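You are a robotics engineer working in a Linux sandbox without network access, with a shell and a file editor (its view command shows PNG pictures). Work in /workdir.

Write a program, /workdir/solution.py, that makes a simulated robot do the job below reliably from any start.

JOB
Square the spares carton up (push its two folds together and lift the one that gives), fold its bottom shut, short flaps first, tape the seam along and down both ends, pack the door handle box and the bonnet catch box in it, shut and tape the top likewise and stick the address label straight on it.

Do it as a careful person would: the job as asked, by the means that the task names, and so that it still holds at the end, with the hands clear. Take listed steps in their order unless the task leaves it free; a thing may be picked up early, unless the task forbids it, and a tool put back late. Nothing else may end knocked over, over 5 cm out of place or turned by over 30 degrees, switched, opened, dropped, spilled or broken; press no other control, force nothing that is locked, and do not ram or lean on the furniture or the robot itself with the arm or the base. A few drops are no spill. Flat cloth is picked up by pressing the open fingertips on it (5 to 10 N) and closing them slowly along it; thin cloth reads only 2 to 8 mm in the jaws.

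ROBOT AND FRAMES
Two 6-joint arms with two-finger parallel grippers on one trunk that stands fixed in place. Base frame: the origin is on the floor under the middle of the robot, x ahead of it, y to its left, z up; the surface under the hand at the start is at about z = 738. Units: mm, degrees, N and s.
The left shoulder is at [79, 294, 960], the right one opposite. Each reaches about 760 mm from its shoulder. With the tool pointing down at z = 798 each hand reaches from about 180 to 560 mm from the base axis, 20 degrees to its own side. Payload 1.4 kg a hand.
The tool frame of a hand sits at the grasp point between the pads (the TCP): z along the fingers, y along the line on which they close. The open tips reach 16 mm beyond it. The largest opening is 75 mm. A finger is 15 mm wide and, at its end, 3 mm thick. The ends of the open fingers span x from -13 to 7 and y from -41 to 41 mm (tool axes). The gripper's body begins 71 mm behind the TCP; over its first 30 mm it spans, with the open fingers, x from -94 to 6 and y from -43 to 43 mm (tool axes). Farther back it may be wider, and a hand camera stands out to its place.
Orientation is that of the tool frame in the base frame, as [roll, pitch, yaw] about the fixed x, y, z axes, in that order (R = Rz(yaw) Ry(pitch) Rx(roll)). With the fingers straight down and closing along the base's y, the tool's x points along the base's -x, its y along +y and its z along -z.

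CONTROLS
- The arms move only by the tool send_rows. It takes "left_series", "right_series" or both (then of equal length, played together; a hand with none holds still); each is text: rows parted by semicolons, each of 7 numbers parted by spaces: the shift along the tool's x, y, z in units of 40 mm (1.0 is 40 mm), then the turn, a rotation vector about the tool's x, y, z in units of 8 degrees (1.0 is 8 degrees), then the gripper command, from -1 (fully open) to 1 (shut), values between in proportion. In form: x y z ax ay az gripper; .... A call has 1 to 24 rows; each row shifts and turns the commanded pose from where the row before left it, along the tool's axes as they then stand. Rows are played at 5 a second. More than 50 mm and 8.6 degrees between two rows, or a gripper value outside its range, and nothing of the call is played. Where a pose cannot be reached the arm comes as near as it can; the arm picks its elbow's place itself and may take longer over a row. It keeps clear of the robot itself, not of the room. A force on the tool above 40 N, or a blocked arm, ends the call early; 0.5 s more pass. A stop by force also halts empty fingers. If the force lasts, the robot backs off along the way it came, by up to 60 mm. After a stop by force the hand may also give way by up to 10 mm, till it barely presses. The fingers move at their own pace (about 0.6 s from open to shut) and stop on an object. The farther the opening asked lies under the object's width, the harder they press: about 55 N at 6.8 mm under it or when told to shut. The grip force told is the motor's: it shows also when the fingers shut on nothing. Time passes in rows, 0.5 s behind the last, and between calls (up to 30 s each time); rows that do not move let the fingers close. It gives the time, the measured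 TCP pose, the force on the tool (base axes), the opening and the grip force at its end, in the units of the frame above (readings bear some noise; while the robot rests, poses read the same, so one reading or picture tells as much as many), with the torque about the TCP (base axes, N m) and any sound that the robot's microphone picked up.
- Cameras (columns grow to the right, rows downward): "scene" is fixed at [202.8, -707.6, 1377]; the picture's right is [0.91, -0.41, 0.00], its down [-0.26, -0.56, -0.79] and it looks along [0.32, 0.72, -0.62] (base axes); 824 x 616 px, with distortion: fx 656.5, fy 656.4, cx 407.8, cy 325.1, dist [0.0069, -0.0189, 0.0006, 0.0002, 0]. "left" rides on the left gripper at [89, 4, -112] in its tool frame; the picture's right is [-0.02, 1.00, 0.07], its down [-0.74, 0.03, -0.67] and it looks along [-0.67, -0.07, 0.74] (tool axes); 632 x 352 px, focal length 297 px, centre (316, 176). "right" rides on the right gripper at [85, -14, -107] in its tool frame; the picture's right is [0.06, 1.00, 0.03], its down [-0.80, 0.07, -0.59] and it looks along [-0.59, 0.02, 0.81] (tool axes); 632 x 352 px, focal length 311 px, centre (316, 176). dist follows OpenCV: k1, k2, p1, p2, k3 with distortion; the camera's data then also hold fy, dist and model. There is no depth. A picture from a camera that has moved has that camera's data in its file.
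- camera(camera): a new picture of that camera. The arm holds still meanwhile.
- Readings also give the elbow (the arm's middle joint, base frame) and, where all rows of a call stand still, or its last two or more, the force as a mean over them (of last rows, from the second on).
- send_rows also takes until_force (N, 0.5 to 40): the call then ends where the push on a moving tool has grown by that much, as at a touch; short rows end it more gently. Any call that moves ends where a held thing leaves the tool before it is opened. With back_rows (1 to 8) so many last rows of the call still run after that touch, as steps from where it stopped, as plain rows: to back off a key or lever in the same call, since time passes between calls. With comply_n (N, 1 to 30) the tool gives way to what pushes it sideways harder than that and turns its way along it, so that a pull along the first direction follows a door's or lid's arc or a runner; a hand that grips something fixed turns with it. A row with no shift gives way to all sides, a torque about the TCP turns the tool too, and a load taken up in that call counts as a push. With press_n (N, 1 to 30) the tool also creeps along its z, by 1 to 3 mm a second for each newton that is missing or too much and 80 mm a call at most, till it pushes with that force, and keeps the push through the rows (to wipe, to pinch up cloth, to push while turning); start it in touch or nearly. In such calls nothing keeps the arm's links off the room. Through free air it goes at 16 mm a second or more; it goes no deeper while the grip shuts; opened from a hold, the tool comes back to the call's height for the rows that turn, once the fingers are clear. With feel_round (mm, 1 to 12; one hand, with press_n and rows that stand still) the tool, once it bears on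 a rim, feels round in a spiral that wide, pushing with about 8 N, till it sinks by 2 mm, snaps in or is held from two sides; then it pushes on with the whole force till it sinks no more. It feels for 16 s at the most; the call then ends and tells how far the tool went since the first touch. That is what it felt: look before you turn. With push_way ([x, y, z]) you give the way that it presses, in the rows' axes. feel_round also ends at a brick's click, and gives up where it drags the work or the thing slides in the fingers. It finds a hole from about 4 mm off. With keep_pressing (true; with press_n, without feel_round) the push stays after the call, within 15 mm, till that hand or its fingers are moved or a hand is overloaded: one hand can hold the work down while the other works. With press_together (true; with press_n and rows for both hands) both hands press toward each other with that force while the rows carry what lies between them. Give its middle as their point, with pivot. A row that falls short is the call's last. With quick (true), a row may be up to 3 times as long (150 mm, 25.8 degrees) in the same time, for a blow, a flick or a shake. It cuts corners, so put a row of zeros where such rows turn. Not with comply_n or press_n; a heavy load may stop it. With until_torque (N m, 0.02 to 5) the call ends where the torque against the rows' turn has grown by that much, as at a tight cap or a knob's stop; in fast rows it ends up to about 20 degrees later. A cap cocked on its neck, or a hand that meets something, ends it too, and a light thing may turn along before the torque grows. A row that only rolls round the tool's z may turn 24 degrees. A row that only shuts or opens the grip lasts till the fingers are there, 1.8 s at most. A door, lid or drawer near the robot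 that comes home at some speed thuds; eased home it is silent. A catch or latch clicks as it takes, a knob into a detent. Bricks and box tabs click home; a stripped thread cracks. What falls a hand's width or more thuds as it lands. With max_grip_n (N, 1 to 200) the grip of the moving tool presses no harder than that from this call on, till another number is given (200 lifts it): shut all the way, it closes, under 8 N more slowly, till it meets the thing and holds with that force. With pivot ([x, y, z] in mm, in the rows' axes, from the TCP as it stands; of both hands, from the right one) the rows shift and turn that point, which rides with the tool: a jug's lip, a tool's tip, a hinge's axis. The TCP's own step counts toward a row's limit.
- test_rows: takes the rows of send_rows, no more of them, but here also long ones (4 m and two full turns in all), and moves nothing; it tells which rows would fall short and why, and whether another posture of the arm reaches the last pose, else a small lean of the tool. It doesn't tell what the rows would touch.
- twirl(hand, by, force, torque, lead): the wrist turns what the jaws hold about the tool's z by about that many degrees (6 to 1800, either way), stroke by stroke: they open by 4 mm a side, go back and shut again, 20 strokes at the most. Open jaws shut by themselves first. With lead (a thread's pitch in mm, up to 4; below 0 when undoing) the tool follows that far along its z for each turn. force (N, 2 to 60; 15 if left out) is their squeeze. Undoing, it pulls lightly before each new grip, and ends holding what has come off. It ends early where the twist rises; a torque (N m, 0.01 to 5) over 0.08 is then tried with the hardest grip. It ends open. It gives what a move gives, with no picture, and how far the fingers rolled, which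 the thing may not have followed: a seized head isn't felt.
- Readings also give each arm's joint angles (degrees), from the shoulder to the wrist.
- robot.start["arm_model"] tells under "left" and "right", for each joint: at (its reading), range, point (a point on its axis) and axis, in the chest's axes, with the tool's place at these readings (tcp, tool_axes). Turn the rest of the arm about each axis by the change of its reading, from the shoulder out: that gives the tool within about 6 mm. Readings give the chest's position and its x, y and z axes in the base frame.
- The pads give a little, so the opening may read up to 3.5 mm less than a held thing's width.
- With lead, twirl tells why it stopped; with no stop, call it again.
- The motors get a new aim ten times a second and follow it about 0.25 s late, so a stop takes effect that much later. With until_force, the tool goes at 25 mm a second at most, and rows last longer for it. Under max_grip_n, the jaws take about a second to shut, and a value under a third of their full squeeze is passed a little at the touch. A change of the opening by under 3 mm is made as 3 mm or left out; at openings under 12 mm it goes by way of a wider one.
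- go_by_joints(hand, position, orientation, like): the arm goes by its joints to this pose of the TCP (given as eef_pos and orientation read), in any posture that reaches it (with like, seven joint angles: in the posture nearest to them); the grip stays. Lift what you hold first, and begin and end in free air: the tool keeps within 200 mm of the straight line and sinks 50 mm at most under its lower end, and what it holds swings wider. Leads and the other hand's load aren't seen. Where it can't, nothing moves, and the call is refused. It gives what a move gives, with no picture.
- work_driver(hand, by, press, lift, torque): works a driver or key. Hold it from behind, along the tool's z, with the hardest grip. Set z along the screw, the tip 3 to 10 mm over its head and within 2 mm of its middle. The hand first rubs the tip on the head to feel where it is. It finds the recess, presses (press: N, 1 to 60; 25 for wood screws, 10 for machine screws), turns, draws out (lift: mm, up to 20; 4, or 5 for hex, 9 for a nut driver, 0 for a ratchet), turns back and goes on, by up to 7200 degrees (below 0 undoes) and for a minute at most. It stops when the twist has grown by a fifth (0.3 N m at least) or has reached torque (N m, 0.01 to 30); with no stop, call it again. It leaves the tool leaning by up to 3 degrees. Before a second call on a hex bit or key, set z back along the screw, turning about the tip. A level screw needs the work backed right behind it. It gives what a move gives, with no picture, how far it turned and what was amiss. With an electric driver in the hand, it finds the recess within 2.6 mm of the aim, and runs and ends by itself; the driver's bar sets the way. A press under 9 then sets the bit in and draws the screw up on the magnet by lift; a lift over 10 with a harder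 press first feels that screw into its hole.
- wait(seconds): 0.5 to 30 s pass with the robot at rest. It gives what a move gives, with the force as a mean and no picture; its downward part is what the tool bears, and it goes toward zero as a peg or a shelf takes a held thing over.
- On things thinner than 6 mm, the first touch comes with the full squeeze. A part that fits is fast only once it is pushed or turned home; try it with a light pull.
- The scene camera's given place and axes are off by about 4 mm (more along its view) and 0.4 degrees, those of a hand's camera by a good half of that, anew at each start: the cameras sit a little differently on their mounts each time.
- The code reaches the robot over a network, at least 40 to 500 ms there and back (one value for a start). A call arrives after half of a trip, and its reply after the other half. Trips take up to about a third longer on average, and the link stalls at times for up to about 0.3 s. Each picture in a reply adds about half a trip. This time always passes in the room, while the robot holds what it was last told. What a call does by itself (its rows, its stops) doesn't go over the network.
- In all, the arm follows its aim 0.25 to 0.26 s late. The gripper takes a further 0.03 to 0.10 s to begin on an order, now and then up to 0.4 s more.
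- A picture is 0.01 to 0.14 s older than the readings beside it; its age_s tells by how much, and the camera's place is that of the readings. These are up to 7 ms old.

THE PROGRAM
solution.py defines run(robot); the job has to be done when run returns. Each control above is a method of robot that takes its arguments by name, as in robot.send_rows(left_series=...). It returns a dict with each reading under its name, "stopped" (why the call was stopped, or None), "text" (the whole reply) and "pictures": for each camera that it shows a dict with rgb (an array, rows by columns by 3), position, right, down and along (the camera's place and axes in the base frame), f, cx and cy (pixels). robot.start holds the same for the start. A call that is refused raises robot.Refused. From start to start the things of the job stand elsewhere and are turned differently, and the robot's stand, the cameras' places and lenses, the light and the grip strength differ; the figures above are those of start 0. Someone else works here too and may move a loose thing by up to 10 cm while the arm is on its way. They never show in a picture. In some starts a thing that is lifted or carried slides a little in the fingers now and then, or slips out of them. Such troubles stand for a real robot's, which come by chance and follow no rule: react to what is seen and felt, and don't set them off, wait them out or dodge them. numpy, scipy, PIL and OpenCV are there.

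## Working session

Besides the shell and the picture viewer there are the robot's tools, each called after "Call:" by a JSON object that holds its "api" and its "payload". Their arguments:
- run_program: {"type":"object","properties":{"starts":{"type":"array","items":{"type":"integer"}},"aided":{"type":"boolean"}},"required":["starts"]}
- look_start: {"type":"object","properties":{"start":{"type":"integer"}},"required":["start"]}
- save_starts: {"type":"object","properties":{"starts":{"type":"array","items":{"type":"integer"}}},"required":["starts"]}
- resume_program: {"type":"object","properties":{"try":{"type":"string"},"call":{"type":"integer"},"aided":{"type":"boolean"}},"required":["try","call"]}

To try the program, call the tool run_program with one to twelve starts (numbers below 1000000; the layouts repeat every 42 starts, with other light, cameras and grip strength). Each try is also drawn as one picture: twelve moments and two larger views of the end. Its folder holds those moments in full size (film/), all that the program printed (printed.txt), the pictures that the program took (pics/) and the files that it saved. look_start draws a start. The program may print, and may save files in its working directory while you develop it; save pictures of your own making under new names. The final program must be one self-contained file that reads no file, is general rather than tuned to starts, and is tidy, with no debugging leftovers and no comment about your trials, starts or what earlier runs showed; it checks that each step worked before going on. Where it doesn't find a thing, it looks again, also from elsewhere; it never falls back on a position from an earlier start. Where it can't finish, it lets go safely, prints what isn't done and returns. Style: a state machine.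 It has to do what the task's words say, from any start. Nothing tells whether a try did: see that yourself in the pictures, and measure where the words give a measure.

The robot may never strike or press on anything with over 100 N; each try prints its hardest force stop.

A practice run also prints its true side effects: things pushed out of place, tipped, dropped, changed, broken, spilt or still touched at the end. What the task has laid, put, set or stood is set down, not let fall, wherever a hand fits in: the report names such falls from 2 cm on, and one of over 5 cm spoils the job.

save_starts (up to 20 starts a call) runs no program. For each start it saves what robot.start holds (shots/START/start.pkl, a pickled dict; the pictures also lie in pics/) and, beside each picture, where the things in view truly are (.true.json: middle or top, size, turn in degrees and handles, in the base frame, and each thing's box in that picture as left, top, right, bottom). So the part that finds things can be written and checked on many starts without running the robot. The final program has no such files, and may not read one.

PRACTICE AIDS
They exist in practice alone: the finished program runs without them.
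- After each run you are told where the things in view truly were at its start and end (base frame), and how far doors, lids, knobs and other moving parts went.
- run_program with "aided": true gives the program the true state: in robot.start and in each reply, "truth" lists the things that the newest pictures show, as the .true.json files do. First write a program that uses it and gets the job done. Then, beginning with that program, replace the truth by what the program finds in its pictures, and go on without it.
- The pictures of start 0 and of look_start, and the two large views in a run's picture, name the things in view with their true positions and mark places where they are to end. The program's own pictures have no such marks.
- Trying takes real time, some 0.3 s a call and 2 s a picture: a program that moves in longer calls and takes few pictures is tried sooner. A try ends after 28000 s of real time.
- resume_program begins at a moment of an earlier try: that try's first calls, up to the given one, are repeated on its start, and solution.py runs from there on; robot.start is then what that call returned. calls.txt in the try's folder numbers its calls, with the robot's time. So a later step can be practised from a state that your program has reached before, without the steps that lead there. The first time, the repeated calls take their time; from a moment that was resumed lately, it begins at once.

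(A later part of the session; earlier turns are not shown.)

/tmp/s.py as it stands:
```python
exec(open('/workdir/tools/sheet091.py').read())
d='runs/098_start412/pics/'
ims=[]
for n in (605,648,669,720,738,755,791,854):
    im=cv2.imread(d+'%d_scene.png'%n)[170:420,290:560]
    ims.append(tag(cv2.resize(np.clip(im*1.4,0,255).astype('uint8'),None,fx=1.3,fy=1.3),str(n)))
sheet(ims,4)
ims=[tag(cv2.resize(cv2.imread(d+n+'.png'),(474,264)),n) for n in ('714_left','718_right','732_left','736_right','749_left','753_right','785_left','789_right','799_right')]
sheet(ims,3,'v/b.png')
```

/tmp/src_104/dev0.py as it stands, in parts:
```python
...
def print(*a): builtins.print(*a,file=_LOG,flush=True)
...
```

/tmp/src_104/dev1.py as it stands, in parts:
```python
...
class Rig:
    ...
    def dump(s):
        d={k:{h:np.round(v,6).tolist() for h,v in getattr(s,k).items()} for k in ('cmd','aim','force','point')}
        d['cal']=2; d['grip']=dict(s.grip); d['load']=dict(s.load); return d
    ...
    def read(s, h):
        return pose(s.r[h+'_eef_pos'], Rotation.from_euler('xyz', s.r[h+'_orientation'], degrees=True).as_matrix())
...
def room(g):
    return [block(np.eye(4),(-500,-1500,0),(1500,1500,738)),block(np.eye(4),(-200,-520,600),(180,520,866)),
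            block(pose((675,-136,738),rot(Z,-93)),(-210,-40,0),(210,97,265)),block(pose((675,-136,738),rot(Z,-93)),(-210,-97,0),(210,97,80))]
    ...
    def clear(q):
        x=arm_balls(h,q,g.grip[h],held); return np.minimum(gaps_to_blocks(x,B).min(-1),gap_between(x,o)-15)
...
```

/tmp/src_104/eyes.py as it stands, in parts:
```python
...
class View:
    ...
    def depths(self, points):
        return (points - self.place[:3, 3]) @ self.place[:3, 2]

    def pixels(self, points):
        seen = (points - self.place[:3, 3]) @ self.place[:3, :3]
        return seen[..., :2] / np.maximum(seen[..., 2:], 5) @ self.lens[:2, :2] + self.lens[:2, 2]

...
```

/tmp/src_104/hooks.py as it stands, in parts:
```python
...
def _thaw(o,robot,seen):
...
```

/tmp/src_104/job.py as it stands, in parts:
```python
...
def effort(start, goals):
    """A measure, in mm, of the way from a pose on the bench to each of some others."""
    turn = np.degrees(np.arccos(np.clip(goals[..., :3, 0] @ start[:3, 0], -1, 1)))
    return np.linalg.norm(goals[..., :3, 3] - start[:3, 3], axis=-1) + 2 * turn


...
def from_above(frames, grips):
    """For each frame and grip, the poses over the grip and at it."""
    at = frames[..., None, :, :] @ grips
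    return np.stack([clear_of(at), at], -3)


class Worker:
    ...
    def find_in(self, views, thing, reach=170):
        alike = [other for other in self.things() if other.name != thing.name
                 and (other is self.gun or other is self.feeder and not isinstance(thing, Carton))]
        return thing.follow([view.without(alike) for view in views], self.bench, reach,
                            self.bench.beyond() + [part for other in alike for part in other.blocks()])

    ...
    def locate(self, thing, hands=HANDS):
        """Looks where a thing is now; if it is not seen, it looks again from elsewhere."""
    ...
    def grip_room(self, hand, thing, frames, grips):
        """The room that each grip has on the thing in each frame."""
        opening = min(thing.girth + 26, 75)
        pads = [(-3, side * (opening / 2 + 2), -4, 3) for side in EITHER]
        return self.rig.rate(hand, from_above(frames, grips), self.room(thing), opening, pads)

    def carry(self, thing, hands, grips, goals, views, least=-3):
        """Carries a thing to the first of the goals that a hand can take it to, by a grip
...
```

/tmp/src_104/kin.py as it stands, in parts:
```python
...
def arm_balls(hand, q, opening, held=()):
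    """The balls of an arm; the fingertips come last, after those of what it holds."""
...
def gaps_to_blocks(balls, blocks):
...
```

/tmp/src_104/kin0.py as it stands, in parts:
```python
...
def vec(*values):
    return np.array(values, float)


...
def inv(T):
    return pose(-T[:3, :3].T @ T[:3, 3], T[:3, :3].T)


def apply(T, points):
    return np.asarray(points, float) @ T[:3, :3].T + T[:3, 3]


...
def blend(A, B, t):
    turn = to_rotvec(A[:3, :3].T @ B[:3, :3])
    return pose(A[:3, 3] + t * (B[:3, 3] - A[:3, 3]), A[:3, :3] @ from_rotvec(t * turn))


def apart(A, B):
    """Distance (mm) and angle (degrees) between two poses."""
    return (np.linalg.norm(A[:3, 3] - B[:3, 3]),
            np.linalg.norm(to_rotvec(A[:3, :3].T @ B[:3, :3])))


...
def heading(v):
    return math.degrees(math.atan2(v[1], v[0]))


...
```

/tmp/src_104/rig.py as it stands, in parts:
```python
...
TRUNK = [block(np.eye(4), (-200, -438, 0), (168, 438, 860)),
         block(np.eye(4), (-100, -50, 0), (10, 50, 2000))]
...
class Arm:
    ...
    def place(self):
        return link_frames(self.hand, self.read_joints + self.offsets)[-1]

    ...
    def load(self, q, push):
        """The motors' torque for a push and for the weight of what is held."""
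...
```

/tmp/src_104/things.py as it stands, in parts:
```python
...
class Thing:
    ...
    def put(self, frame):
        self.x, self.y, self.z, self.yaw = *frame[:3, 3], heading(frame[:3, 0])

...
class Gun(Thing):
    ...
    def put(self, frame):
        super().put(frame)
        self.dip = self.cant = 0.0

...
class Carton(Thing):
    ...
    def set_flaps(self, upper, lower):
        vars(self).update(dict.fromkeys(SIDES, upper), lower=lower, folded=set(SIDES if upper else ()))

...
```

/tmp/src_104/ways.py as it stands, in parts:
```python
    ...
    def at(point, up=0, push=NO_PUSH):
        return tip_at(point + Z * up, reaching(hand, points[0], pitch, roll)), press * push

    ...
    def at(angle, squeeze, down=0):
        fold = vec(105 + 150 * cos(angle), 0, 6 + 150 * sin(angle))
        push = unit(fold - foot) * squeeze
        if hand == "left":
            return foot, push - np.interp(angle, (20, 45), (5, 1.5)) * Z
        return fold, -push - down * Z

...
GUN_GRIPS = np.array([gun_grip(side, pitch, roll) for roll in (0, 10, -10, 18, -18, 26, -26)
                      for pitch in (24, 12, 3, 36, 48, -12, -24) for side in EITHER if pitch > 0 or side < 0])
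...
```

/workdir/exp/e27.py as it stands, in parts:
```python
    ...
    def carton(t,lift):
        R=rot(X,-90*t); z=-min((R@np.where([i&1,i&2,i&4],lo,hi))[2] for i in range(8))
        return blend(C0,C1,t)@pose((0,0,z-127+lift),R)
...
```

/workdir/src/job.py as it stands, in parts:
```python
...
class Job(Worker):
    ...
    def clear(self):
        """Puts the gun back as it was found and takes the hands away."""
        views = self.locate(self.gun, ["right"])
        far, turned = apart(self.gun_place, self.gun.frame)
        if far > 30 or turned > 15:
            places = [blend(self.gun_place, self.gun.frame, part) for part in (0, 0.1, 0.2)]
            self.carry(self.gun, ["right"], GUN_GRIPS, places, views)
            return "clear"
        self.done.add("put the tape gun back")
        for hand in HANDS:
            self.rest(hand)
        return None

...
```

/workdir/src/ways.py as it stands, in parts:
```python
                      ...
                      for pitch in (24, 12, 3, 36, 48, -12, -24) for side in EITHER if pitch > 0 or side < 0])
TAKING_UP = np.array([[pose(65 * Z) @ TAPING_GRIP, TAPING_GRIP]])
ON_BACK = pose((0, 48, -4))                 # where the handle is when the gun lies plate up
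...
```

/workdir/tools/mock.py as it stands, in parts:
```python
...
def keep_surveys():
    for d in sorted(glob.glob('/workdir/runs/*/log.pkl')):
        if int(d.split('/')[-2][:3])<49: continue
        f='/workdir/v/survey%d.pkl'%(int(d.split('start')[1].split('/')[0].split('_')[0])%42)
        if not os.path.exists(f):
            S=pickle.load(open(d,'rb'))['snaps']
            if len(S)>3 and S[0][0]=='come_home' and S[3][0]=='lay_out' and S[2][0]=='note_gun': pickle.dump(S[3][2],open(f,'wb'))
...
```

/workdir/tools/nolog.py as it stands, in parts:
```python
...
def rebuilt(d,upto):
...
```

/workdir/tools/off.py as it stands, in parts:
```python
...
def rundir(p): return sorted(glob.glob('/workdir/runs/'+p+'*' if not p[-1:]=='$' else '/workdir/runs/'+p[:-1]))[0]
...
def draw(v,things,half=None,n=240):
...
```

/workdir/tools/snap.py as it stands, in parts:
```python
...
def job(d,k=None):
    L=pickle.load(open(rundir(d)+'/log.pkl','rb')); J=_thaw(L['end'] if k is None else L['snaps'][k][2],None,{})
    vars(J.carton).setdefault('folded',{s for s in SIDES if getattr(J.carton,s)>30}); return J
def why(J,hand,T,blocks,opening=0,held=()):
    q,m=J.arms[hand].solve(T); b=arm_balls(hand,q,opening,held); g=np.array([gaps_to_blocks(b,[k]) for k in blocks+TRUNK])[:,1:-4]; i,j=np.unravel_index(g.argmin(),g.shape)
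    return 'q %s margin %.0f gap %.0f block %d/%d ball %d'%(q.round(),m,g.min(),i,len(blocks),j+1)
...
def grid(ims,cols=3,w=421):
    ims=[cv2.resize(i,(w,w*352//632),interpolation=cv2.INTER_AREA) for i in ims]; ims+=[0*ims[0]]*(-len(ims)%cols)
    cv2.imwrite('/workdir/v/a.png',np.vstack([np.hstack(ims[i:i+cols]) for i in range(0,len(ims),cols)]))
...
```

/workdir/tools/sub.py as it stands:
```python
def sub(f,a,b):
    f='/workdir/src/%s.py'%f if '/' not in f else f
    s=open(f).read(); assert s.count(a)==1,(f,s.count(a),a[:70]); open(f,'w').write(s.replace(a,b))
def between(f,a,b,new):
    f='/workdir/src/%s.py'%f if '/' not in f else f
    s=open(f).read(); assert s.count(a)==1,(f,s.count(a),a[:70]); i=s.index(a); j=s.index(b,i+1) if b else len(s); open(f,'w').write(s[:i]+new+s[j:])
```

```bash
cd /workdir && md5sum solution.py && sed -n 860,936p runs/104_start461/calls.txt | cut -c1-100 | paste - - - - ; ls runs/104_start461/pics | grep png | sort -n | awk -F_ '$1>780 && $1<960' | tr '\n' ' '; sed -n 140,155p runs/100_start419/out.txt | cut -c1-220
```

```text
a9caa0457bd3cab4ad3bd7991797f345  solution.py
860 1771.9 s send_rows	861 1775.5 s send_rows	862 1777.9 s send_rows	863 1779.0 s send_rows
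864 1781.5 s send_rows	865 1785.6 s send_rows	866 1787.6 s send_rows	867 1788.7 s send_rows
868 1789.5 s send_rows	869 1792.6 s send_rows	870 1795.3 s send_rows	871 1797.5 s send_rows
872 1798.6 s send_rows	873 1799.5 s send_rows	874 1800.5 s send_rows	875 1803.0 s send_rows
876 1805.2 s send_rows	877 1809.5 s send_rows	878 1812.3 s send_rows	879 1813.5 s send_rows
880 1814.7 s wait	881 1814.8 s camera	882 1817.8 s send_rows	883 1819.1 s send_rows
884 1820.2 s wait	885 1820.3 s camera	886 1821.6 s wait	887 1821.7 s camera
888 1835.7 s send_rows	889 1836.8 s wait	890 1836.9 s camera	891 1838.6 s send_rows
892 1841.3 s send_rows	893 1845.4 s send_rows	894 1846.2 s send_rows	895 1847.6 s wait
896 1847.7 s camera	897 1850.7 s send_rows	898 1851.5 s send_rows	899 1852.6 s send_rows
900 1853.5 s send_rows	901 1854.7 s send_rows	902 1855.6 s send_rows	903 1856.5 s send_rows
904 1858.2 s send_rows	905 1859.1 s send_rows	906 1861.4 s send_rows	907 1862.8 s send_rows
908 1864.5 s send_rows	909 1865.3 s send_rows	910 1867.1 s send_rows	911 1868.0 s send_rows
912 1868.9 s send_rows	913 1869.7 s send_rows	914 1872.0 s send_rows	915 1872.9 s go_by_joints
916 1876.2 s send_rows	917 1877.4 s wait	918 1877.5 s camera	919 1881.0 s send_rows
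920 1882.0 s send_rows	921 1883.2 s wait	922 1883.3 s camera	923 1884.5 s wait
924 1884.7 s camera	925 1899.1 s send_rows	926 1900.3 s wait	927 1900.4 s camera
928 1902.0 s send_rows	929 1902.8 s send_rows	930 1904.9 s send_rows	931 1905.7 s go_by_joints
932 1906.8 s send_rows	933 1908.0 s wait	934 1908.1 s camera	935 1914.3 s send_rows
936 1915.2 s send_rows			
791_left.png 795_right.png 797_scene.png 800_right.png 806_right.png 814_left.png 816_scene.png 824_left.png 880_left.png 884_right.png 886_scene.png 890_left.png 893_right.png 896_left.png 900_left.png 936_left.png 940_right.png 942_scene.png 945_right.png 951_right.png 32 peel t1904 cpu336
  see addres #150 (662 11 -143) err [-2 -4  0] -0.7  0.64
33 label t1932 cpu336
34 check_label t1973 cpu337
  see carton #153 (413 -99 -44) err [-3  1  2] -0.3 skew 94/92 rblf 105/90 87/90 90/90 90/90 0.57
  label #153 at [-6. 37.] yaw 1.3 like 0.88
35 clear t2000 cpu347
  see tape g #154 (178 -546 -9) err [4 4 0] 1.4  0.71
  see tape g #155 (179 -545 -9) err [4 4 0] 0.9  0.79
36 clear t2032 cpu348
  see tape g #156 (159 -500 -29) err [4 1 1] 1.3  0.62
The carton is packed, taped and labelled.
peak MB 519
```

```bash
cd /workdir && ls runs/104_start461/pics | grep png | sort -n | tail -60 | tr '\n' ' '; grep -c camera runs/104_start461/calls.txt; ls runs/104_start461/pics | grep -c png;  cat runs/104_start461/pics/$(ls runs/104_start461/pics | grep json | sort -n | tail -1)
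```

```text
780_scene.png 791_left.png 795_right.png 797_scene.png 800_right.png 806_right.png 814_left.png 816_scene.png 824_left.png 880_left.png 884_right.png 886_scene.png 890_left.png 893_right.png 896_left.png 900_left.png 936_left.png 940_right.png 942_scene.png 945_right.png 951_right.png 973_left.png 977_right.png 979_scene.png 982_right.png 989_left.png 993_right.png 995_scene.png 998_right.png 1005_left.png 1008_right.png 1010_scene.png 1013_right.png 1022_left.png 1025_right.png 1027_scene.png 1030_right.png 1037_left.png 1041_right.png 1043_scene.png 1046_right.png 1055_left.png 1058_right.png 1060_scene.png 1063_right.png 1070_left.png 1073_right.png 1075_scene.png 1078_right.png 1087_left.png 1091_right.png 1093_scene.png 1096_right.png 1103_left.png 1106_right.png 1108_scene.png 1111_right.png 1118_left.png 1121_right.png 1123_scene.png 181
184
{"position": [591.4, 589.1, 1347.0], "right": [-0.9688, 0.2479, 0.0], "down": [0.1596, 0.6237, -0.7652], "along": [-0.1897, -0.7413, -0.6438], "f": 745.3, "cx": 424.6, "cy": 317.2, "fy": 746.4, "dist": [-0.0055, -0.0073, 0.0021, -0.0001, 0], "model": "radial", "age_s": 0.11}
```

```bash
cd /workdir && cat > /tmp/u1.py <<'E'
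exec(open('/workdir/tools/nolog.py').read())
calls=[l.split() for l in open('runs/104_start461/calls.txt')]
cams=[(int(c[0]),float(c[1])) for c in calls if c[3]=='camera']
J,V=rebuilt('104_start461',2000)
for (c,t),n in list(zip(cams,V))[-62:-28]: print(c,t,n,V[n].camera)
pickle.dump(None,open('/tmp/u1.pkl','wb'))
print('gun',J.gun.x,J.gun.y,J.gun.yaw,J.gun.z)
nos=[n for (c,t),n in zip(cams,V) if 880<=c<=945]
grid([draw(V[n],[]) for n in nos[:12]])
E
time python3 /tmp/u1.py
```

```text
721 1493.8 773 left
725 1498.5 778 right
727 1500.1 780 scene
738 1530.6 791 left
742 1536.3 795 right
744 1537.7 797 scene
747 1551.8 800 right
753 1561.8 806 right
761 1574.5 814 left
763 1575.8 816 scene
771 1600.2 824 left
826 1708.7 880 left
830 1715.5 884 right
832 1716.9 886 scene
836 1730.1 890 left
839 1733.4 893 right
842 1737.3 896 left
846 1746.5 900 left
881 1814.8 936 left
885 1820.3 940 right
887 1821.7 942 scene
890 1836.9 945 right
896 1847.7 951 right
918 1877.5 973 left
922 1883.3 977 right
924 1884.7 979 scene
927 1900.4 982 right
934 1908.1 989 left
938 1916.5 993 right
940 1917.9 995 scene
943 1934.4 998 right
950 1942.0 1005 left
953 1947.7 1008 right
955 1949.1 1010 scene
gun 138.97457394357886 -484.52410339838036 -37.17610426818352 726.708738996705
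real	0m29.795s
user	0m33.780s
sys	0m2.765s
```

View /workdir/v/a.png

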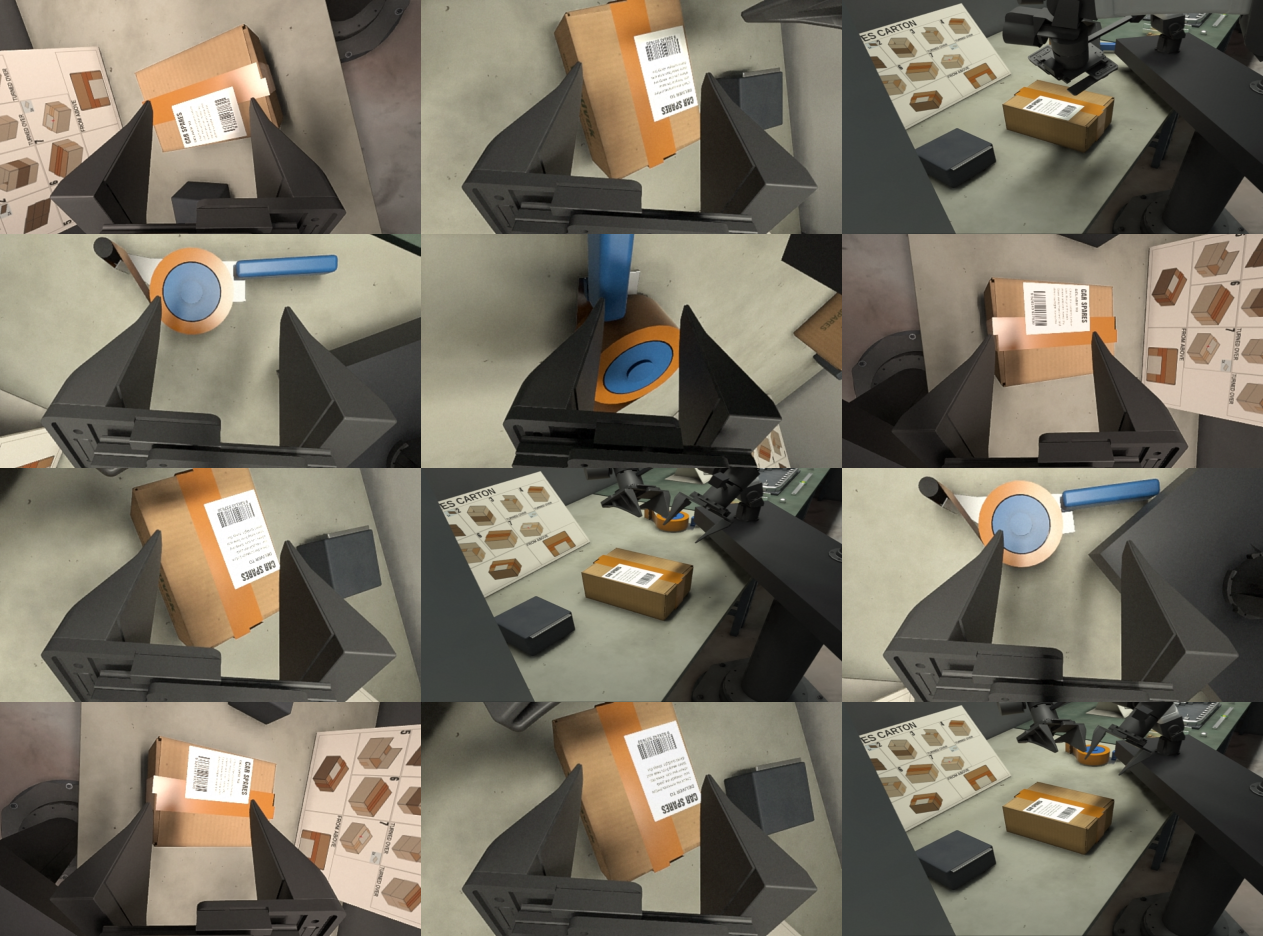

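```bash
cd /workdir && cat > /tmp/u2.py <<'E'
exec(open('/workdir/tools/nolog.py').read())
J,V=rebuilt('104_start461',2000)
nos=list(V)
print(nos[45:52],[V[n].camera for n in nos[45:52]])
g=J.gun
print('survey',g.x,g.y,g.yaw)
J.find_in([V[nos[47]]],g); P=g.frame; print('noted',g.x,g.y,g.yaw)
J.carton.lying=False; J.carton.skew=90.; J.carton.set_flaps(upper=90.0, lower=90); J.carton.put(J.bench.at(426,-95,-45)); J.packed=list(J.boxes)
for n in (945,982,998,1013):
    J.find_in([V[n]],g); print(n,round(g.x),round(g.y),round(g.yaw),np.round(apart(P,g.frame)),'room',J.grip_room('right',g,g.frame,GUN_GRIPS).max().round())
    if n==945: F=g.frame
g.put(F)
here=J.grip_room('right',g,F,GUN_GRIPS); print('here',here.round())
for part in (0,.1,.2,.3,.4):
    T=blend(P,F,part); r=J.grip_room('right',g,T,GUN_GRIPS); r2=np.where(here>6,r,-99); print(part,np.round(apart(P,T)),r.max().round(),r2.max().round(),r2.argmax())
x,y,yaw=P[0,3],P[1,3],heading(P[:3,0])
for dyaw in (-12,0,12):
    print('dyaw',dyaw)
    for dy in (10,0,-10,-20,-30):
        print(dy,[int(np.where(here>6,J.grip_room('right',g,J.bench.at(x+dx,y+dy,yaw+dyaw),GUN_GRIPS),-99).max()) for dx in (-20,-10,0,10,20)])
E
time python3 /tmp/u2.py
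```

```text
[164, 168, 173, 176, 183, 200, 203] ['left', 'left', 'right', 'left', 'left', 'left', 'right']
survey 138.97457394357886 -484.52410339838036 -37.17610426818352
noted 139.95068408847573 -485.2905089193679 -37.63457124235467
945 184 -565 -18 [91. 20.] room 27.0
982 159 -510 -32 [31.  6.] room 15.0
998 160 -509 -32 [31.  6.] room 15.0
1013 160 -509 -32 [31.  6.] room 15.0
here [ 27.  21.  27.  14.  26.   9.  27.   7.  11. -13.  -1.  -9.  23.  20.  22.  16.  22.  11.  23.   3.  11. -17.   3.  -4.  23.  20.  23.  13.  22.   7.  20.   3.  11.
 -17.  -4. -14.  19.  17.  19.  17.  18.  13.  19.  -1.  11. -20.   6.  -1.  16.  14.  19.  12.  19.   5.  12.  -0.  11. -20.  -7. -19.  15.  13.  15.  14.  15.  14.
  15.  -4.  10. -22.   8.   3.  10.  -4.  15.   5.  15.   4.   6.  -4.  -0. -22. -10. -23.]
0 [0. 0.] -6.0 -6.0 29
0.1 [9. 2.] -4.0 -5.0 29
0.2 [18.  4.] 5.0 5.0 64
0.3 [27.  6.] 15.0 15.0 64
0.4 [36.  8.] 18.0 18.0 40
dyaw -12
10 [-5, -8, -5, -8, -7]
0 [-5, -11, -6, -5, -9]
-10 [-8, -12, -6, -5, -10]
-20 [-9, -6, -7, -6, -5]
-30 [-7, -5, -5, -8, -6]
dyaw 0
10 [-19, -19, -5, -11, -8]
0 [-17, -17, -6, -11, -8]
-10 [-12, -12, -6, -11, -5]
-20 [-2, -2, -2, -2, -2]
-30 [7, 7, 7, 7, 7]
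dyaw 12
10 [3, 3, 3, 3, 3]
0 [13, 13, 13, 13, 13]
-10 [14, 14, 14, 14, 14]
-20 [18, 18, 18, 18, 18]
-30 [18, 18, 18, 18, 18]
real	0m31.907s
user	0m36.281s
sys	0m2.615s
```

```bash
cd /workdir && sed -n 1,60p tools/off.py | grep -n "def draw" -A22; grep -n "def block" -A8 src/kin.py; grep -n "def arm_balls" -B12 -A32 src/kin.py; grep -n "class View" -A60 src/eyes.py | grep -n "def "
```

```text
35:def draw(v,things,half=None,n=240):
36-    im=v.rgb[:,:,::-1].copy(); k=1; o=np.zeros(2)
37-    if half:
38-        m=things[0].middle; k=n/2/(half*v.lens[0,0]/max(v.depths(m),50)); o=n/2-k*v.pixels(m); im=cv2.warpAffine(im,np.array([[k,0,o[0]],[0,k,o[1]]]),(n,n),flags=cv2.INTER_CUBIC)
39-    for t in things:
40-        for c,_ in t.parts():
41-            c=apply(t.frame,c)
42-            if v.depths(c).min()>10: cv2.polylines(im,[cv2.convexHull(((v.pixels(c)*k+o)*16).astype(np.int32))],True,(0,255,0),1,cv2.LINE_AA,4)
43-    return im
44-def developed(d,numbers=None):
45-    L,V=load_views(rundir(d)); S=L['end']; cal=Calibration(); vars(cal).update(S['eyes']['calibration']); V={v.number:v for v in V if numbers is None or v.number in numbers}
46-    for v in V.values(): v.develop(cal,S['eyes']['casts'][v.camera])
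47-    L['cal']=cal
48-    return L,V
49-def thing(v):
50-    t=object.__new__(globals()[v['__c']]); vars(t).update({a:b for a,b in v.items() if a[:2]!='__'}); return t
51-def row(ims,f='/workdir/v/a.png'):
52-    H=max(i.shape[0] for i in ims); cv2.imwrite(f,np.hstack([np.pad(i,((0,H-i.shape[0]),(0,4),(0,0))) for i in ims]))
218:def block(frame, low, high):
219-    """A block that spans from low to high in a frame."""
220-    low, high = vec(*low), vec(*high)
221-    return frame @ pose((low + high) / 2), np.abs(high - low) / 2
222-
223-
224-def gaps_to_blocks(balls, blocks):
225-    centres, radii = balls
226-    gap = np.full(centres.shape[:-1], 999.0)
190-
191-LINK_BALLS = {
192-    1: [(0, 0, 0, 55), (0, 0, 100, 40), (0, 0, 180, 40)],
193-    2: [(0, 0, 0, 50), (40, 0, 30, 30), (60, 0, 55, 40), (120, 0, 60, 32), (180, 0, 60, 32)],
194-    3: [(0, 0, 0, 44), (50, 0, -30, 30), (72, 0, -74, 40)],
195-    6: [(-44, 0, -166, 42), (-44, 0, -130, 38), (-68, 20, -90, 27), (-68, -20, -90, 27),
196-        (-20, 20, -90, 27), (-20, -20, -90, 27), (20, 0, -115, 14), (55, 0, -115, 14),
197-        (92, 0, -118, 24)]}
198-FINGER_BALLS = np.array([(-82, 2, -54, 13), (-52, 2, -48, 14), (-8, 2, -48, 15), (-28, 2, -30, 13),
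199-                         (-6, 2, -12, 11), (-3, 1, 10, 5)])
200-
201-
202:def arm_balls(hand, q, opening, held=()):
203-    """The balls of an arm; the fingertips come last, after those of what it holds."""
204-    frames = link_frames(hand, q)
205-    fingers = np.repeat(FINGER_BALLS + vec(0, opening / 2, 0, 0), 2, 0)
206-    fingers[::2, 1] *= -1
207-    groups = list(LINK_BALLS.items()) + [(6, np.vstack([np.reshape(held, (-1, 4)), fingers]))]
208-    centres = np.concatenate([apply(frames[i], np.array(b)[:, :3]) for i, b in groups], -2)
209-    return centres, np.concatenate([np.array(b)[:, 3] for _, b in groups])
210-
211-
212-def shunned(balls):
213-    """An arm's balls as the other arm has to keep from them: wider about the elbow."""
214-    centres, radii = balls
215-    return centres, radii + 48 * (np.arange(len(radii)) == 4)
216-
217-
218-def block(frame, low, high):
219-    """A block that spans from low to high in a frame."""
220-    low, high = vec(*low), vec(*high)
221-    return frame @ pose((low + high) / 2), np.abs(high - low) / 2
222-
223-
224-def gaps_to_blocks(balls, blocks):
225-    centres, radii = balls
226-    gap = np.full(centres.shape[:-1], 999.0)
227-    for frame, half in blocks:
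228-        beyond = np.abs((centres - frame[:3, 3]) @ frame[:3, :3]) - half
229-        gap = np.minimum(gap, np.linalg.norm(np.maximum(beyond, 0), axis=-1)
230-                         + np.minimum(beyond.max(-1), 0))
231-    return gap - radii
232-
233-
234-def gap_between(a, b):
4:31-    def __init__(self, camera, picture, arms):
18:45-    def depths(self, points):
21:48-    def pixels(self, points):
25:52-    def robot_mask(self, offsets):
48:75-    def tints(self):
53:80-    def develop(self, calibration, cast):
```

```bash
cd /workdir && cat > /tmp/u3.py <<'E'
exec(open('/workdir/tools/nolog.py').read())
J,V=rebuilt('104_start461',2000)
g=J.gun
J.find_in([V[173]],g); P=g.frame
J.carton.lying=False; J.carton.skew=90.; J.carton.set_flaps(upper=90.0, lower=90); J.carton.put(J.bench.at(426,-95,-45)); J.packed=list(J.boxes)
J.find_in([V[945]],g); F=g.frame
T=blend(P,F,.2)
for W in from_above(T,GUN_GRIPS[64:65])[0]: print(why(J,'right',W,J.room(g),48))
ims=[]
for n in (982,945,173,979):
    v=V[n]; im=v.rgb[:,:,::-1].copy()
    for z,col in ((860,(0,0,255)),(820,(0,255,255))):
        for a,b in (((168,-438),(168,0)),((168,-438),(-60,-438))):
            pts=np.linspace([*a,z],[*b,z],40); pts=pts[v.depths(pts)>30]
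            cv2.polylines(im,[v.pixels(pts).astype(np.int32)],False,col,1,cv2.LINE_AA)
    ims.append(im)
grid(ims,2,632)
E
time python3 /tmp/u3.py
```

```text
q [-87.  18. 129.  53.  18. -56.] margin 35 gap 30 block 19/19 ball 25
q [-87.  30. 132.  38.  18. -56.] margin 43 gap 5 block 19/19 ball 19
real	0m29.237s
user	0m33.860s
sys	0m2.326s
```

View /workdir/v/a.png

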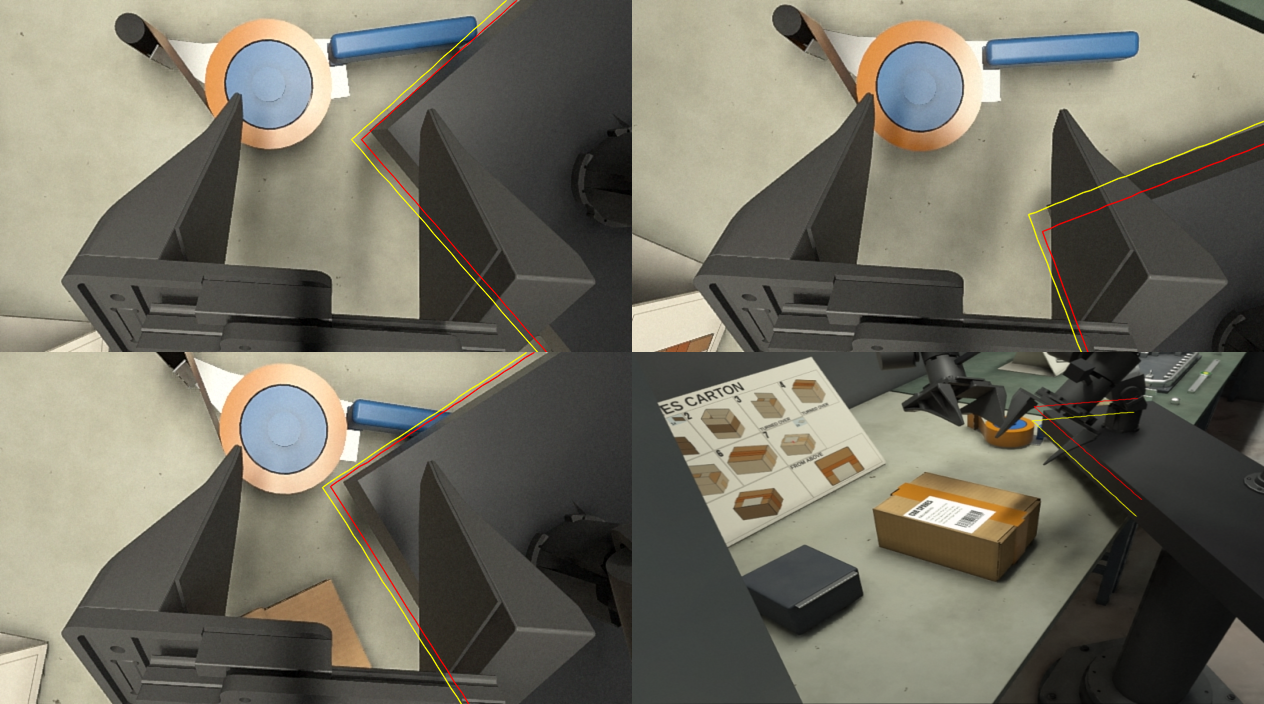

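```bash
cd /workdir && cat > /tmp/u4.py <<'E'
exec(open('/workdir/tools/snap.py').read())
d='100_start419'
L=pickle.load(open(rundir(d)+'/log.pkl','rb'))
k=[i for i,s in enumerate(L['snaps']) if s[0]=='clear'][0]; J=job(d,k); a=J.arms['right']
print(J.gun_place[:3,3],heading(J.gun_place[:3,0]))
for n,kw,r in L['calls']:
    if r.get('clock',0)>2000 and 'right_series' in kw:
        a.read(r); q=a.read_joints+a.offsets
        b=arm_balls('right',q,a.width); g=gaps_to_blocks(b,TRUNK[:1])[1:]
        print(r['clock'],kw['right_series'].count(';')+1,a.place[:3,3].round(),'w',a.width,'F',r['right_force'],'gap %.0f ball %d'%(g.min(),g.argmin()+1),q.round(),[l for l in r['text'].split('\n') if 'reach' in l or 'clear' in l][:1])
E
time python3 /tmp/u4.py | cut -c1-330
```

```text
[ 139.7 -484.7  728.6] -37.32619377017083
2004.1 19 [ 205. -495.  946.] w 74.8 F [0.1, 0.4, 1.2] gap 81 ball 31 [-24. -13. 134.  56. -29. -91.] []
2006.9 1 [ 204. -496.  946.] w 47.8 F [-0.2, 0.7, 0.2] gap 86 ball 31 [-24. -14. 134.  56. -30. -91.] []
2012.7 12 [ 112. -552.  822.] w 47.8 F [0.3, 0.7, 0.4] gap 83 ball 31 [-77.  32. 106.  65.  12. -70.] []
2013.5 1 [ 112. -552.  820.] w 47.8 F [-0.1, 0.4, -0.5] gap 83 ball 31 [-77.  32. 106.  65.  12. -70.] []
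2017.5 7 [ 113. -551.  759.] w 47.6 F [1.1, -2.4, 7.1] gap 83 ball 31 [-77.  41. 109.  53.  12. -69.] []
2018.3 1 [ 112. -551.  758.] w 47.6 F [0.9, -0.1, 5.6] gap 83 ball 31 [-77.  41. 109.  53.  12. -69.] []
2019.5 1 [ 121. -561.  760.] w 22.6 F [-2.9, -1.2, 9.0] gap 104 ball 31 [-78.  40. 108.  53.  15. -71.] []
2020.2 1 [ 121. -561.  759.] w 22.4 F [-2.0, -1.1, 11.5] gap 104 ball 31 [-78.  40. 108.  53.  15. -71.] []
2022.7 9 [ 114. -550.  809.] w 21.8 F [-0.5, -0.2, -4.1] gap 93 ball 31 [-77.  34. 107.  63.  13. -70.] []
2024.1 4 [  85. -486.  816.] w 21.8 F [0.6, -2.8, -4.1] gap 32 ball 31 [-86.  18. 129.  52.  17. -58.] []
2025.7 5 [  91. -481.  776.] w 21.8 F [-1.7, 0.6, 0.9] gap 11 ball 19 [-87.  25. 131.  43.  19. -59.] []
2026.7 2 [  90. -479.  772.] w 21.8 F [-0.2, 1.2, 1.2] gap 8 ball 19 [-87.  26. 132.  42.  19. -59.] []
2028.3 5 [  94. -486.  760.] w 21.8 F [-2.5, 2.5, 12.6] gap 13 ball 19 [-87.  28. 132.  39.  21. -60.] []
2029.3 1 [  89. -483.  758.] w 41.6 F [3.3, -2.9, 9.0] gap 8 ball 19 [-87.  29. 132.  38.  19. -57.] []
2031.1 6 [  79. -474.  814.] w 41.8 F [-0.3, -0.4, 0.0] gap 13 ball 31 [-87.  19. 129.  53.  15. -56.] []
2036.1 16 [ 194. -451.  959.] w 41.8 F [-0.2, 0.0, 0.1] gap 85 ball 31 [-13.  -9. 129.  72. -30. -70.] []
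2037.1 1 [ 194. -452.  960.] w 74.8 F [-0.5, -1.7, 0.4] gap 86 ball 31 [-13.  -9. 129.  72. -30. -70.] []
2042.6 12 [ 209. -314. 1081.] w 74.8 F [-0.7, -0.4, -0.7] gap 139 ball 1 [ -5. -37. 107.  81.   0.  -0.] []
real	0m0.782s
user	0m0.898s
sys	0m0.048s
```

```bash
cd /workdir && grep -n "def places" -A8 src/things.py; cat > /tmp/u5.py <<'E'
exec(open('/workdir/tools/snap.py').read())
d='100_start419'
L=pickle.load(open(rundir(d)+'/log.pkl','rb'))
k=[i for i,s in enumerate(L['snaps']) if s[0]=='clear'][0]; J=job(d,k); g=J.gun; P=J.gun_place
x,y,yaw=P[0,3],P[1,3],heading(P[:3,0])
for dyaw in (0,9,18):
    print('dyaw',dyaw)
    for dy in (10,0,-10,-20,-30):
        print(dy,[[int(J.grip_room('right',g,J.bench.at(x+dx,y+dy,yaw+dyaw),GUN_GRIPS[:n]).max()) for n in (12,36,60,84)] for dx in (-20,0,20)])
print(apply(inv(g.frame),g.middle))
E
time python3 /tmp/u5.py | cut -c1-330; ls -d runs/*/log.pkl | wc -l; ls -d runs/*/log.pkl | tr '\n' ' ' | sed 's/runs\///g; s/\/log.pkl//g' | tail -c 1500
```

```text
644:    def places(self, xs, ys, yaws):
645-        return np.array([self.at(*place) for place in itertools.product(xs, ys, yaws)])
646-
647-    def beyond(self):
648-        """Blocks that fill the room around the top."""
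649-        return [block(self.frame, (x - 2000, y - 2000, -500), (x + 2000, y + 2000, 500))
650-                for x, y in ((-2000, 0), (2800, 0), (0, 2000), (0, -3100))]
651-
652-    def blocks(self):
dyaw 0
10 [[-6, -5, -5, -5], [-6, -5, -5, -5], [-7, -7, -6, -6]]
0 [[-6, -6, -5, -5], [-14, -5, -5, -5], [-7, -7, -7, -7]]
-10 [[-7, -5, -5, -3], [-14, -5, -5, -4], [-7, -7, -7, -7]]
-20 [[-7, -7, -5, 0], [-13, -6, -6, -2], [-8, -5, -5, -2]]
-30 [[-7, -7, -4, 7], [-13, -6, -4, 7], [-8, -5, -4, 7]]
dyaw 9
10 [[-9, -5, -5, -5], [-15, -8, -8, -5], [-11, -11, -7, -5]]
0 [[-8, -8, -6, 4], [-15, -7, -6, 4], [-10, -10, -6, 4]]
-10 [[-8, -6, 1, 14], [-14, -7, 1, 14], [-9, -9, 1, 14]]
-20 [[-8, -1, 11, 14], [-13, -1, 11, 14], [-9, -1, 11, 14]]
-30 [[-7, 8, 18, 18], [-7, 8, 18, 18], [-7, 8, 18, 18]]
dyaw 18
10 [[-16, -5, 7, 9], [-6, -5, 7, 9], [-12, -5, 7, 9]]
0 [[-12, 4, 17, 17], [-5, 4, 17, 17], [-11, 4, 17, 17]]
-10 [[-3, 14, 18, 18], [-3, 14, 18, 18], [-3, 14, 18, 18]]
-20 [[6, 21, 21, 21], [6, 21, 21, 21], [5, 21, 21, 21]]
-30 [[15, 22, 22, 22], [15, 22, 22, 22], [15, 22, 22, 22]]
[ 0.  0. 29.]
229
art12 079_start16 080_start127 080_start137 080_start138 080_start139 080_start142 080_start147 080_start150 080_start152 080_start158 080_start160 080_start164 080_start166 081_start152 082_start152 083_start152 084_start152 085_start168 085_start171 085_start173 085_start174 085_start183 085_start189 085_start190 085_start192 085_start194 085_start201 085_start204 085_start206 086_start173 087_start211 087_start213 087_start215 087_start217 087_start220 087_start222 087_start224 087_start231 087_start233 087_start239 087_start243 087_start246 088_start220 089_start217 090_start252 090_start254 090_start256 090_start258 090_start260 090_start261 090_start263 090_start265 090_start267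 090_start268 090_start269 090_start270 092_start330 092_start331 092_start332 092_start333 092_start334 092_start335 092_start337 092_start339 092_start341 092_start343 092_start346 092_start348 093_start339 095_start337 095_start350 095_start355 095_start357 095_start358 095_start359 095_start365 095_start369 095_start372 095_start377 095_start381 095_start390 096_start380 096_start382 096_start384 096_start386 096_start390 096_start391 096_start393 096_start394 096_start395 096_start396 096_start398 096_start402 097_start402 099_start412 099_start418 099_start419 099_start420 099_start429 099_start430 099_start431 099_start454 100_start419 100_start421 100_start422 100_start423 100_start424 100_start425 100_start426 100_start428 100_start432 100_start433 100_start434 103_start455 103_start457 
real	0m1.523s
user	0m1.643s
sys	0m0.052s
```

```bash
cd /workdir && python3 - <<'E'
exec(open('/workdir/tools/sub.py').read())
sub('job','''        """Puts the gun back as it was found and takes the hands away."""
        views = self.locate(self.gun, ["right"])
        far, turned = apart(self.gun_place, self.gun.frame)
        if far > 30 or turned > 15:
            places = [blend(self.gun_place, self.gun.frame, part) for part in (0, 0.1, 0.2)]
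            self.carry(self.gun, ["right"], GUN_GRIPS, places, views)
            return "clear"
''','''        """Puts the gun back, as near to its old place as the hand has room, and takes the hands away."""
        gun, old, span = self.gun, self.gun_place, vec(-20, -10, 0, 10, 20)
        views = self.locate(gun, ["right"])
        far, turned = apart(old, gun.frame)
        if far > 38 or turned > 22:
            places = self.bench.places(old[0, 3] + span, old[1, 3] + span, heading(old[:3, 0]) + 0.8 * span)
            room = np.minimum(self.grip_room("right", gun, places, UPRIGHT_GRIPS).max(1), 16)
            self.carry(gun, ["right"], GUN_GRIPS, places[np.argsort(effort(old, places) - 10 * room)], views)
            return "clear"
''')
sub('ways','''TAKING_UP = np.array(''','''UPRIGHT_GRIPS = GUN_GRIPS[np.abs(GUN_GRIPS[:, 2, 1]) < 0.2]
TAKING_UP = np.array(''')
E
cat > /tmp/u6.py <<'E'
exec(open('/workdir/tools/snap.py').read())
print(len(UPRIGHT_GRIPS))
done=set()
for p in sorted(glob.glob('/workdir/runs/*/log.pkl'))[::-1]:
    d=p.split('/')[-2]; lay=int(d.split('start')[1])%42
    if lay in done or d<'087' or d.startswith('103'): continue
    try: L=pickle.load(open(p,'rb'))
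    except Exception: continue
    ks=[i for i,s in enumerate(L['snaps']) if s[0]=='clear']
    if not ks: continue
    done.add(lay); J=job(d+'$',ks[0]); g=J.gun; P=J.gun_place
    out=[]
    J.locate=lambda *a,**k: []
    def pick(hand,thing,grip,views): out.append([i for i,G in enumerate(GUN_GRIPS) if np.allclose(G,grip)][0])
    def put(hand,goal): out.append((np.round(apart(P,goal)),J.grip_room('right',g,goal,GUN_GRIPS[out[0]][None]).round()))
    J.pick=pick; J.put_down=put; J.rest=lambda h:None
    now=np.round(apart(P,g.frame)); exact=J.grip_room('right',g,P,UPRIGHT_GRIPS).max().round()
    t=time.time()
    try: r=J.clear()
    except Exception as e: r=repr(e)
    print(lay,d,'off',now,'exact room',exact,r,out,'%.1fs'%(time.time()-t))
E
python3 /tmp/u6.py | sort -n
```

```text
0 099_start420 off [82. 56.] exact room 28.0 clear [0, (array([0., 0.]), array([28.]))] 0.5s
1 100_start421 off [133.  24.] exact room 24.0 clear [24, (array([1., 0.]), array([19.]))] 0.5s
2 100_start422 off [79. 67.] exact room 29.0 clear [0, (array([1., 0.]), array([28.]))] 0.4s
3 100_start423 off [123.  14.] exact room 28.0 clear [0, (array([0., 0.]), array([28.]))] 0.9s
4 100_start424 off [45.  1.] exact room 28.0 clear [0, (array([0., 0.]), array([28.]))] 0.7s
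5 100_start425 off [67. 11.] exact room 29.0 clear [0, (array([1., 0.]), array([28.]))] 0.6s
6 100_start426 off [39. 23.] exact room 19.0 clear [28, (array([0., 0.]), array([11.]))] 0.3s
7 092_start343 off [185.  24.] exact room 24.0 clear [6, (array([0., 0.]), array([10.]))] 0.2s
8 100_start428 off [99. 59.] exact room 28.0 clear [0, (array([0., 0.]), array([28.]))] 0.5s
9 099_start429 off [94. 37.] exact room 28.0 clear [0, (array([0., 0.]), array([28.]))] 0.5s
10 099_start430 off [3. 1.] exact room 27.0 None [] 0.0s
11 099_start431 off [83.  1.] exact room 29.0 clear [0, (array([1., 0.]), array([28.]))] 0.7s
12 100_start432 off [5. 1.] exact room 27.0 None [] 0.0s
13 100_start433 off [18. 44.] exact room 29.0 clear [0, (array([0., 0.]), array([28.]))] 0.4s
14 100_start434 off [48. 49.] exact room 27.0 clear [0, (array([1., 0.]), array([27.]))] 0.4s
15 096_start393 off [53. 12.] exact room 28.0 clear [0, (array([0., 0.]), array([27.]))] 0.8s
16 096_start394 off [162.  25.] exact room 28.0 clear [0, (array([0., 0.]), array([27.]))] 0.6s
17 096_start395 off [178.  38.] exact room 28.0 clear [0, (array([0., 0.]), array([28.]))] 0.5s
18 096_start396 off [33. 22.] exact room 28.0 None [] 0.0s
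19 095_start355 off [93. 27.] exact room 28.0 clear [0, (array([0., 0.]), array([28.]))] 0.5s
20 096_start398 off [71. 12.] exact room 28.0 clear [0, (array([0., 0.]), array([28.]))] 0.7s
21 095_start357 off [82.  0.] exact room 8.0 clear [30, (array([0., 8.]), array([15.]))] 0.2s
22 095_start358 off [37. 25.] exact room 27.0 clear [1, (array([0., 0.]), array([25.]))] 0.7s
23 095_start359 off [11. 49.] exact room 29.0 clear [0, (array([1., 0.]), array([28.]))] 0.4s
29 095_start365 off [25. 51.] exact room 28.0 clear [0, (array([0., 0.]), array([28.]))] 0.5s
33 095_start369 off [54. 31.] exact room 28.0 clear [6, (array([0., 0.]), array([28.]))] 0.3s
34 099_start454 off [15. 16.] exact room 13.0 None [] 0.0s
36
36 095_start372 off [16. 67.] exact room 29.0 clear [6, (array([1., 0.]), array([28.]))] 0.3s
37 092_start331 off [53. 29.] exact room 28.0 clear [2, (array([0., 0.]), array([11.]))] 0.6s
38 092_start332 off [93. 75.] exact room 29.0 clear [0, (array([1., 0.]), array([28.]))] 0.4s
39 092_start333 off [122.  35.] exact room 21.0 clear [16, (array([0., 0.]), array([21.]))] 0.6s
40 099_start418 off [114.  42.] exact room 28.0 clear [0, (array([0., 0.]), array([17.]))] 0.4s
41 100_start419 off [74. 27.] exact room -5.0 clear [16, (array([20., 16.]), array([18.]))] 0.8s
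```

```bash
cd /workdir && cat > /tmp/u7.py <<'E'
exec(open('/workdir/tools/snap.py').read())
o=[]
for p in sorted(glob.glob('/workdir/runs/*/log.pkl'))[::-1]:
    d=p.split('/')[-2]; lay=int(d.split('start')[1])%42
    if d<'087' or d.startswith('103'): continue
    try: L=pickle.load(open(p,'rb'))
    except Exception: continue
    ks=[i for i,s in enumerate(L['snaps']) if s[0]=='clear']
    if len(ks)<2: continue
    J=_thaw(L['end'],None,{}); o.append((*np.round(apart(J.gun_place,J.gun.frame)).astype(int).tolist(),len(ks),lay))
print(sorted(o)[::-1])
E
python3 /tmp/u7.py
```

```text
[(25, 8, 2, 41), (23, 10, 10, 41), (18, 0, 2, 34), (15, 2, 2, 39), (15, 1, 2, 36), (14, 0, 2, 34), (13, 11, 2, 41), (9, 1, 2, 21), (7, 2, 2, 6), (6, 2, 2, 21), (6, 1, 2, 8), (6, 1, 2, 6), (5, 1, 2, 37), (5, 1, 2, 17), (5, 1, 2, 14), (5, 1, 2, 9), (5, 1, 2, 8), (5, 1, 2, 3), (5, 1, 2, 1), (4, 5, 2, 4), (4, 3, 2, 6), (4, 2, 2, 3), (4, 1, 2, 36), (4, 1, 2, 15), (4, 1, 2, 13), (4, 1, 2, 11), (4, 1, 2, 5), (4, 0, 3, 17), (4, 0, 2, 5), (4, 0, 2, 2), (3, 2, 2, 13), (3, 1, 3, 14), (3, 1, 3, 3), (3, 1, 2, 33), (3, 1, 2, 23), (3, 1, 2, 16), (3, 1, 2, 9), (3, 1, 2, 2), (3, 1, 2, 0), (2, 2, 2, 15), (2, 2, 2, 8), (2, 1, 3, 2), (2, 1, 2, 40), (2, 1, 2, 38), (2, 1, 2, 36), (2, 1, 2, 29), (2, 1, 2, 22), (2, 1, 2, 20), (2, 1, 2, 14), (2, 1, 2, 13), (2, 1, 2, 5), (2, 1, 2, 4), (2, 1, 2, 0), (2, 0, 2, 19), (2, 0, 2, 18), (2, 0, 2, 16), (1, 1, 2, 40), (1, 1, 2, 29), (1, 1, 2, 7), (1, 1, 2, 1), (1, 0, 2, 33), (1, 0, 2, 18), (0, 2, 2, 23)]
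```

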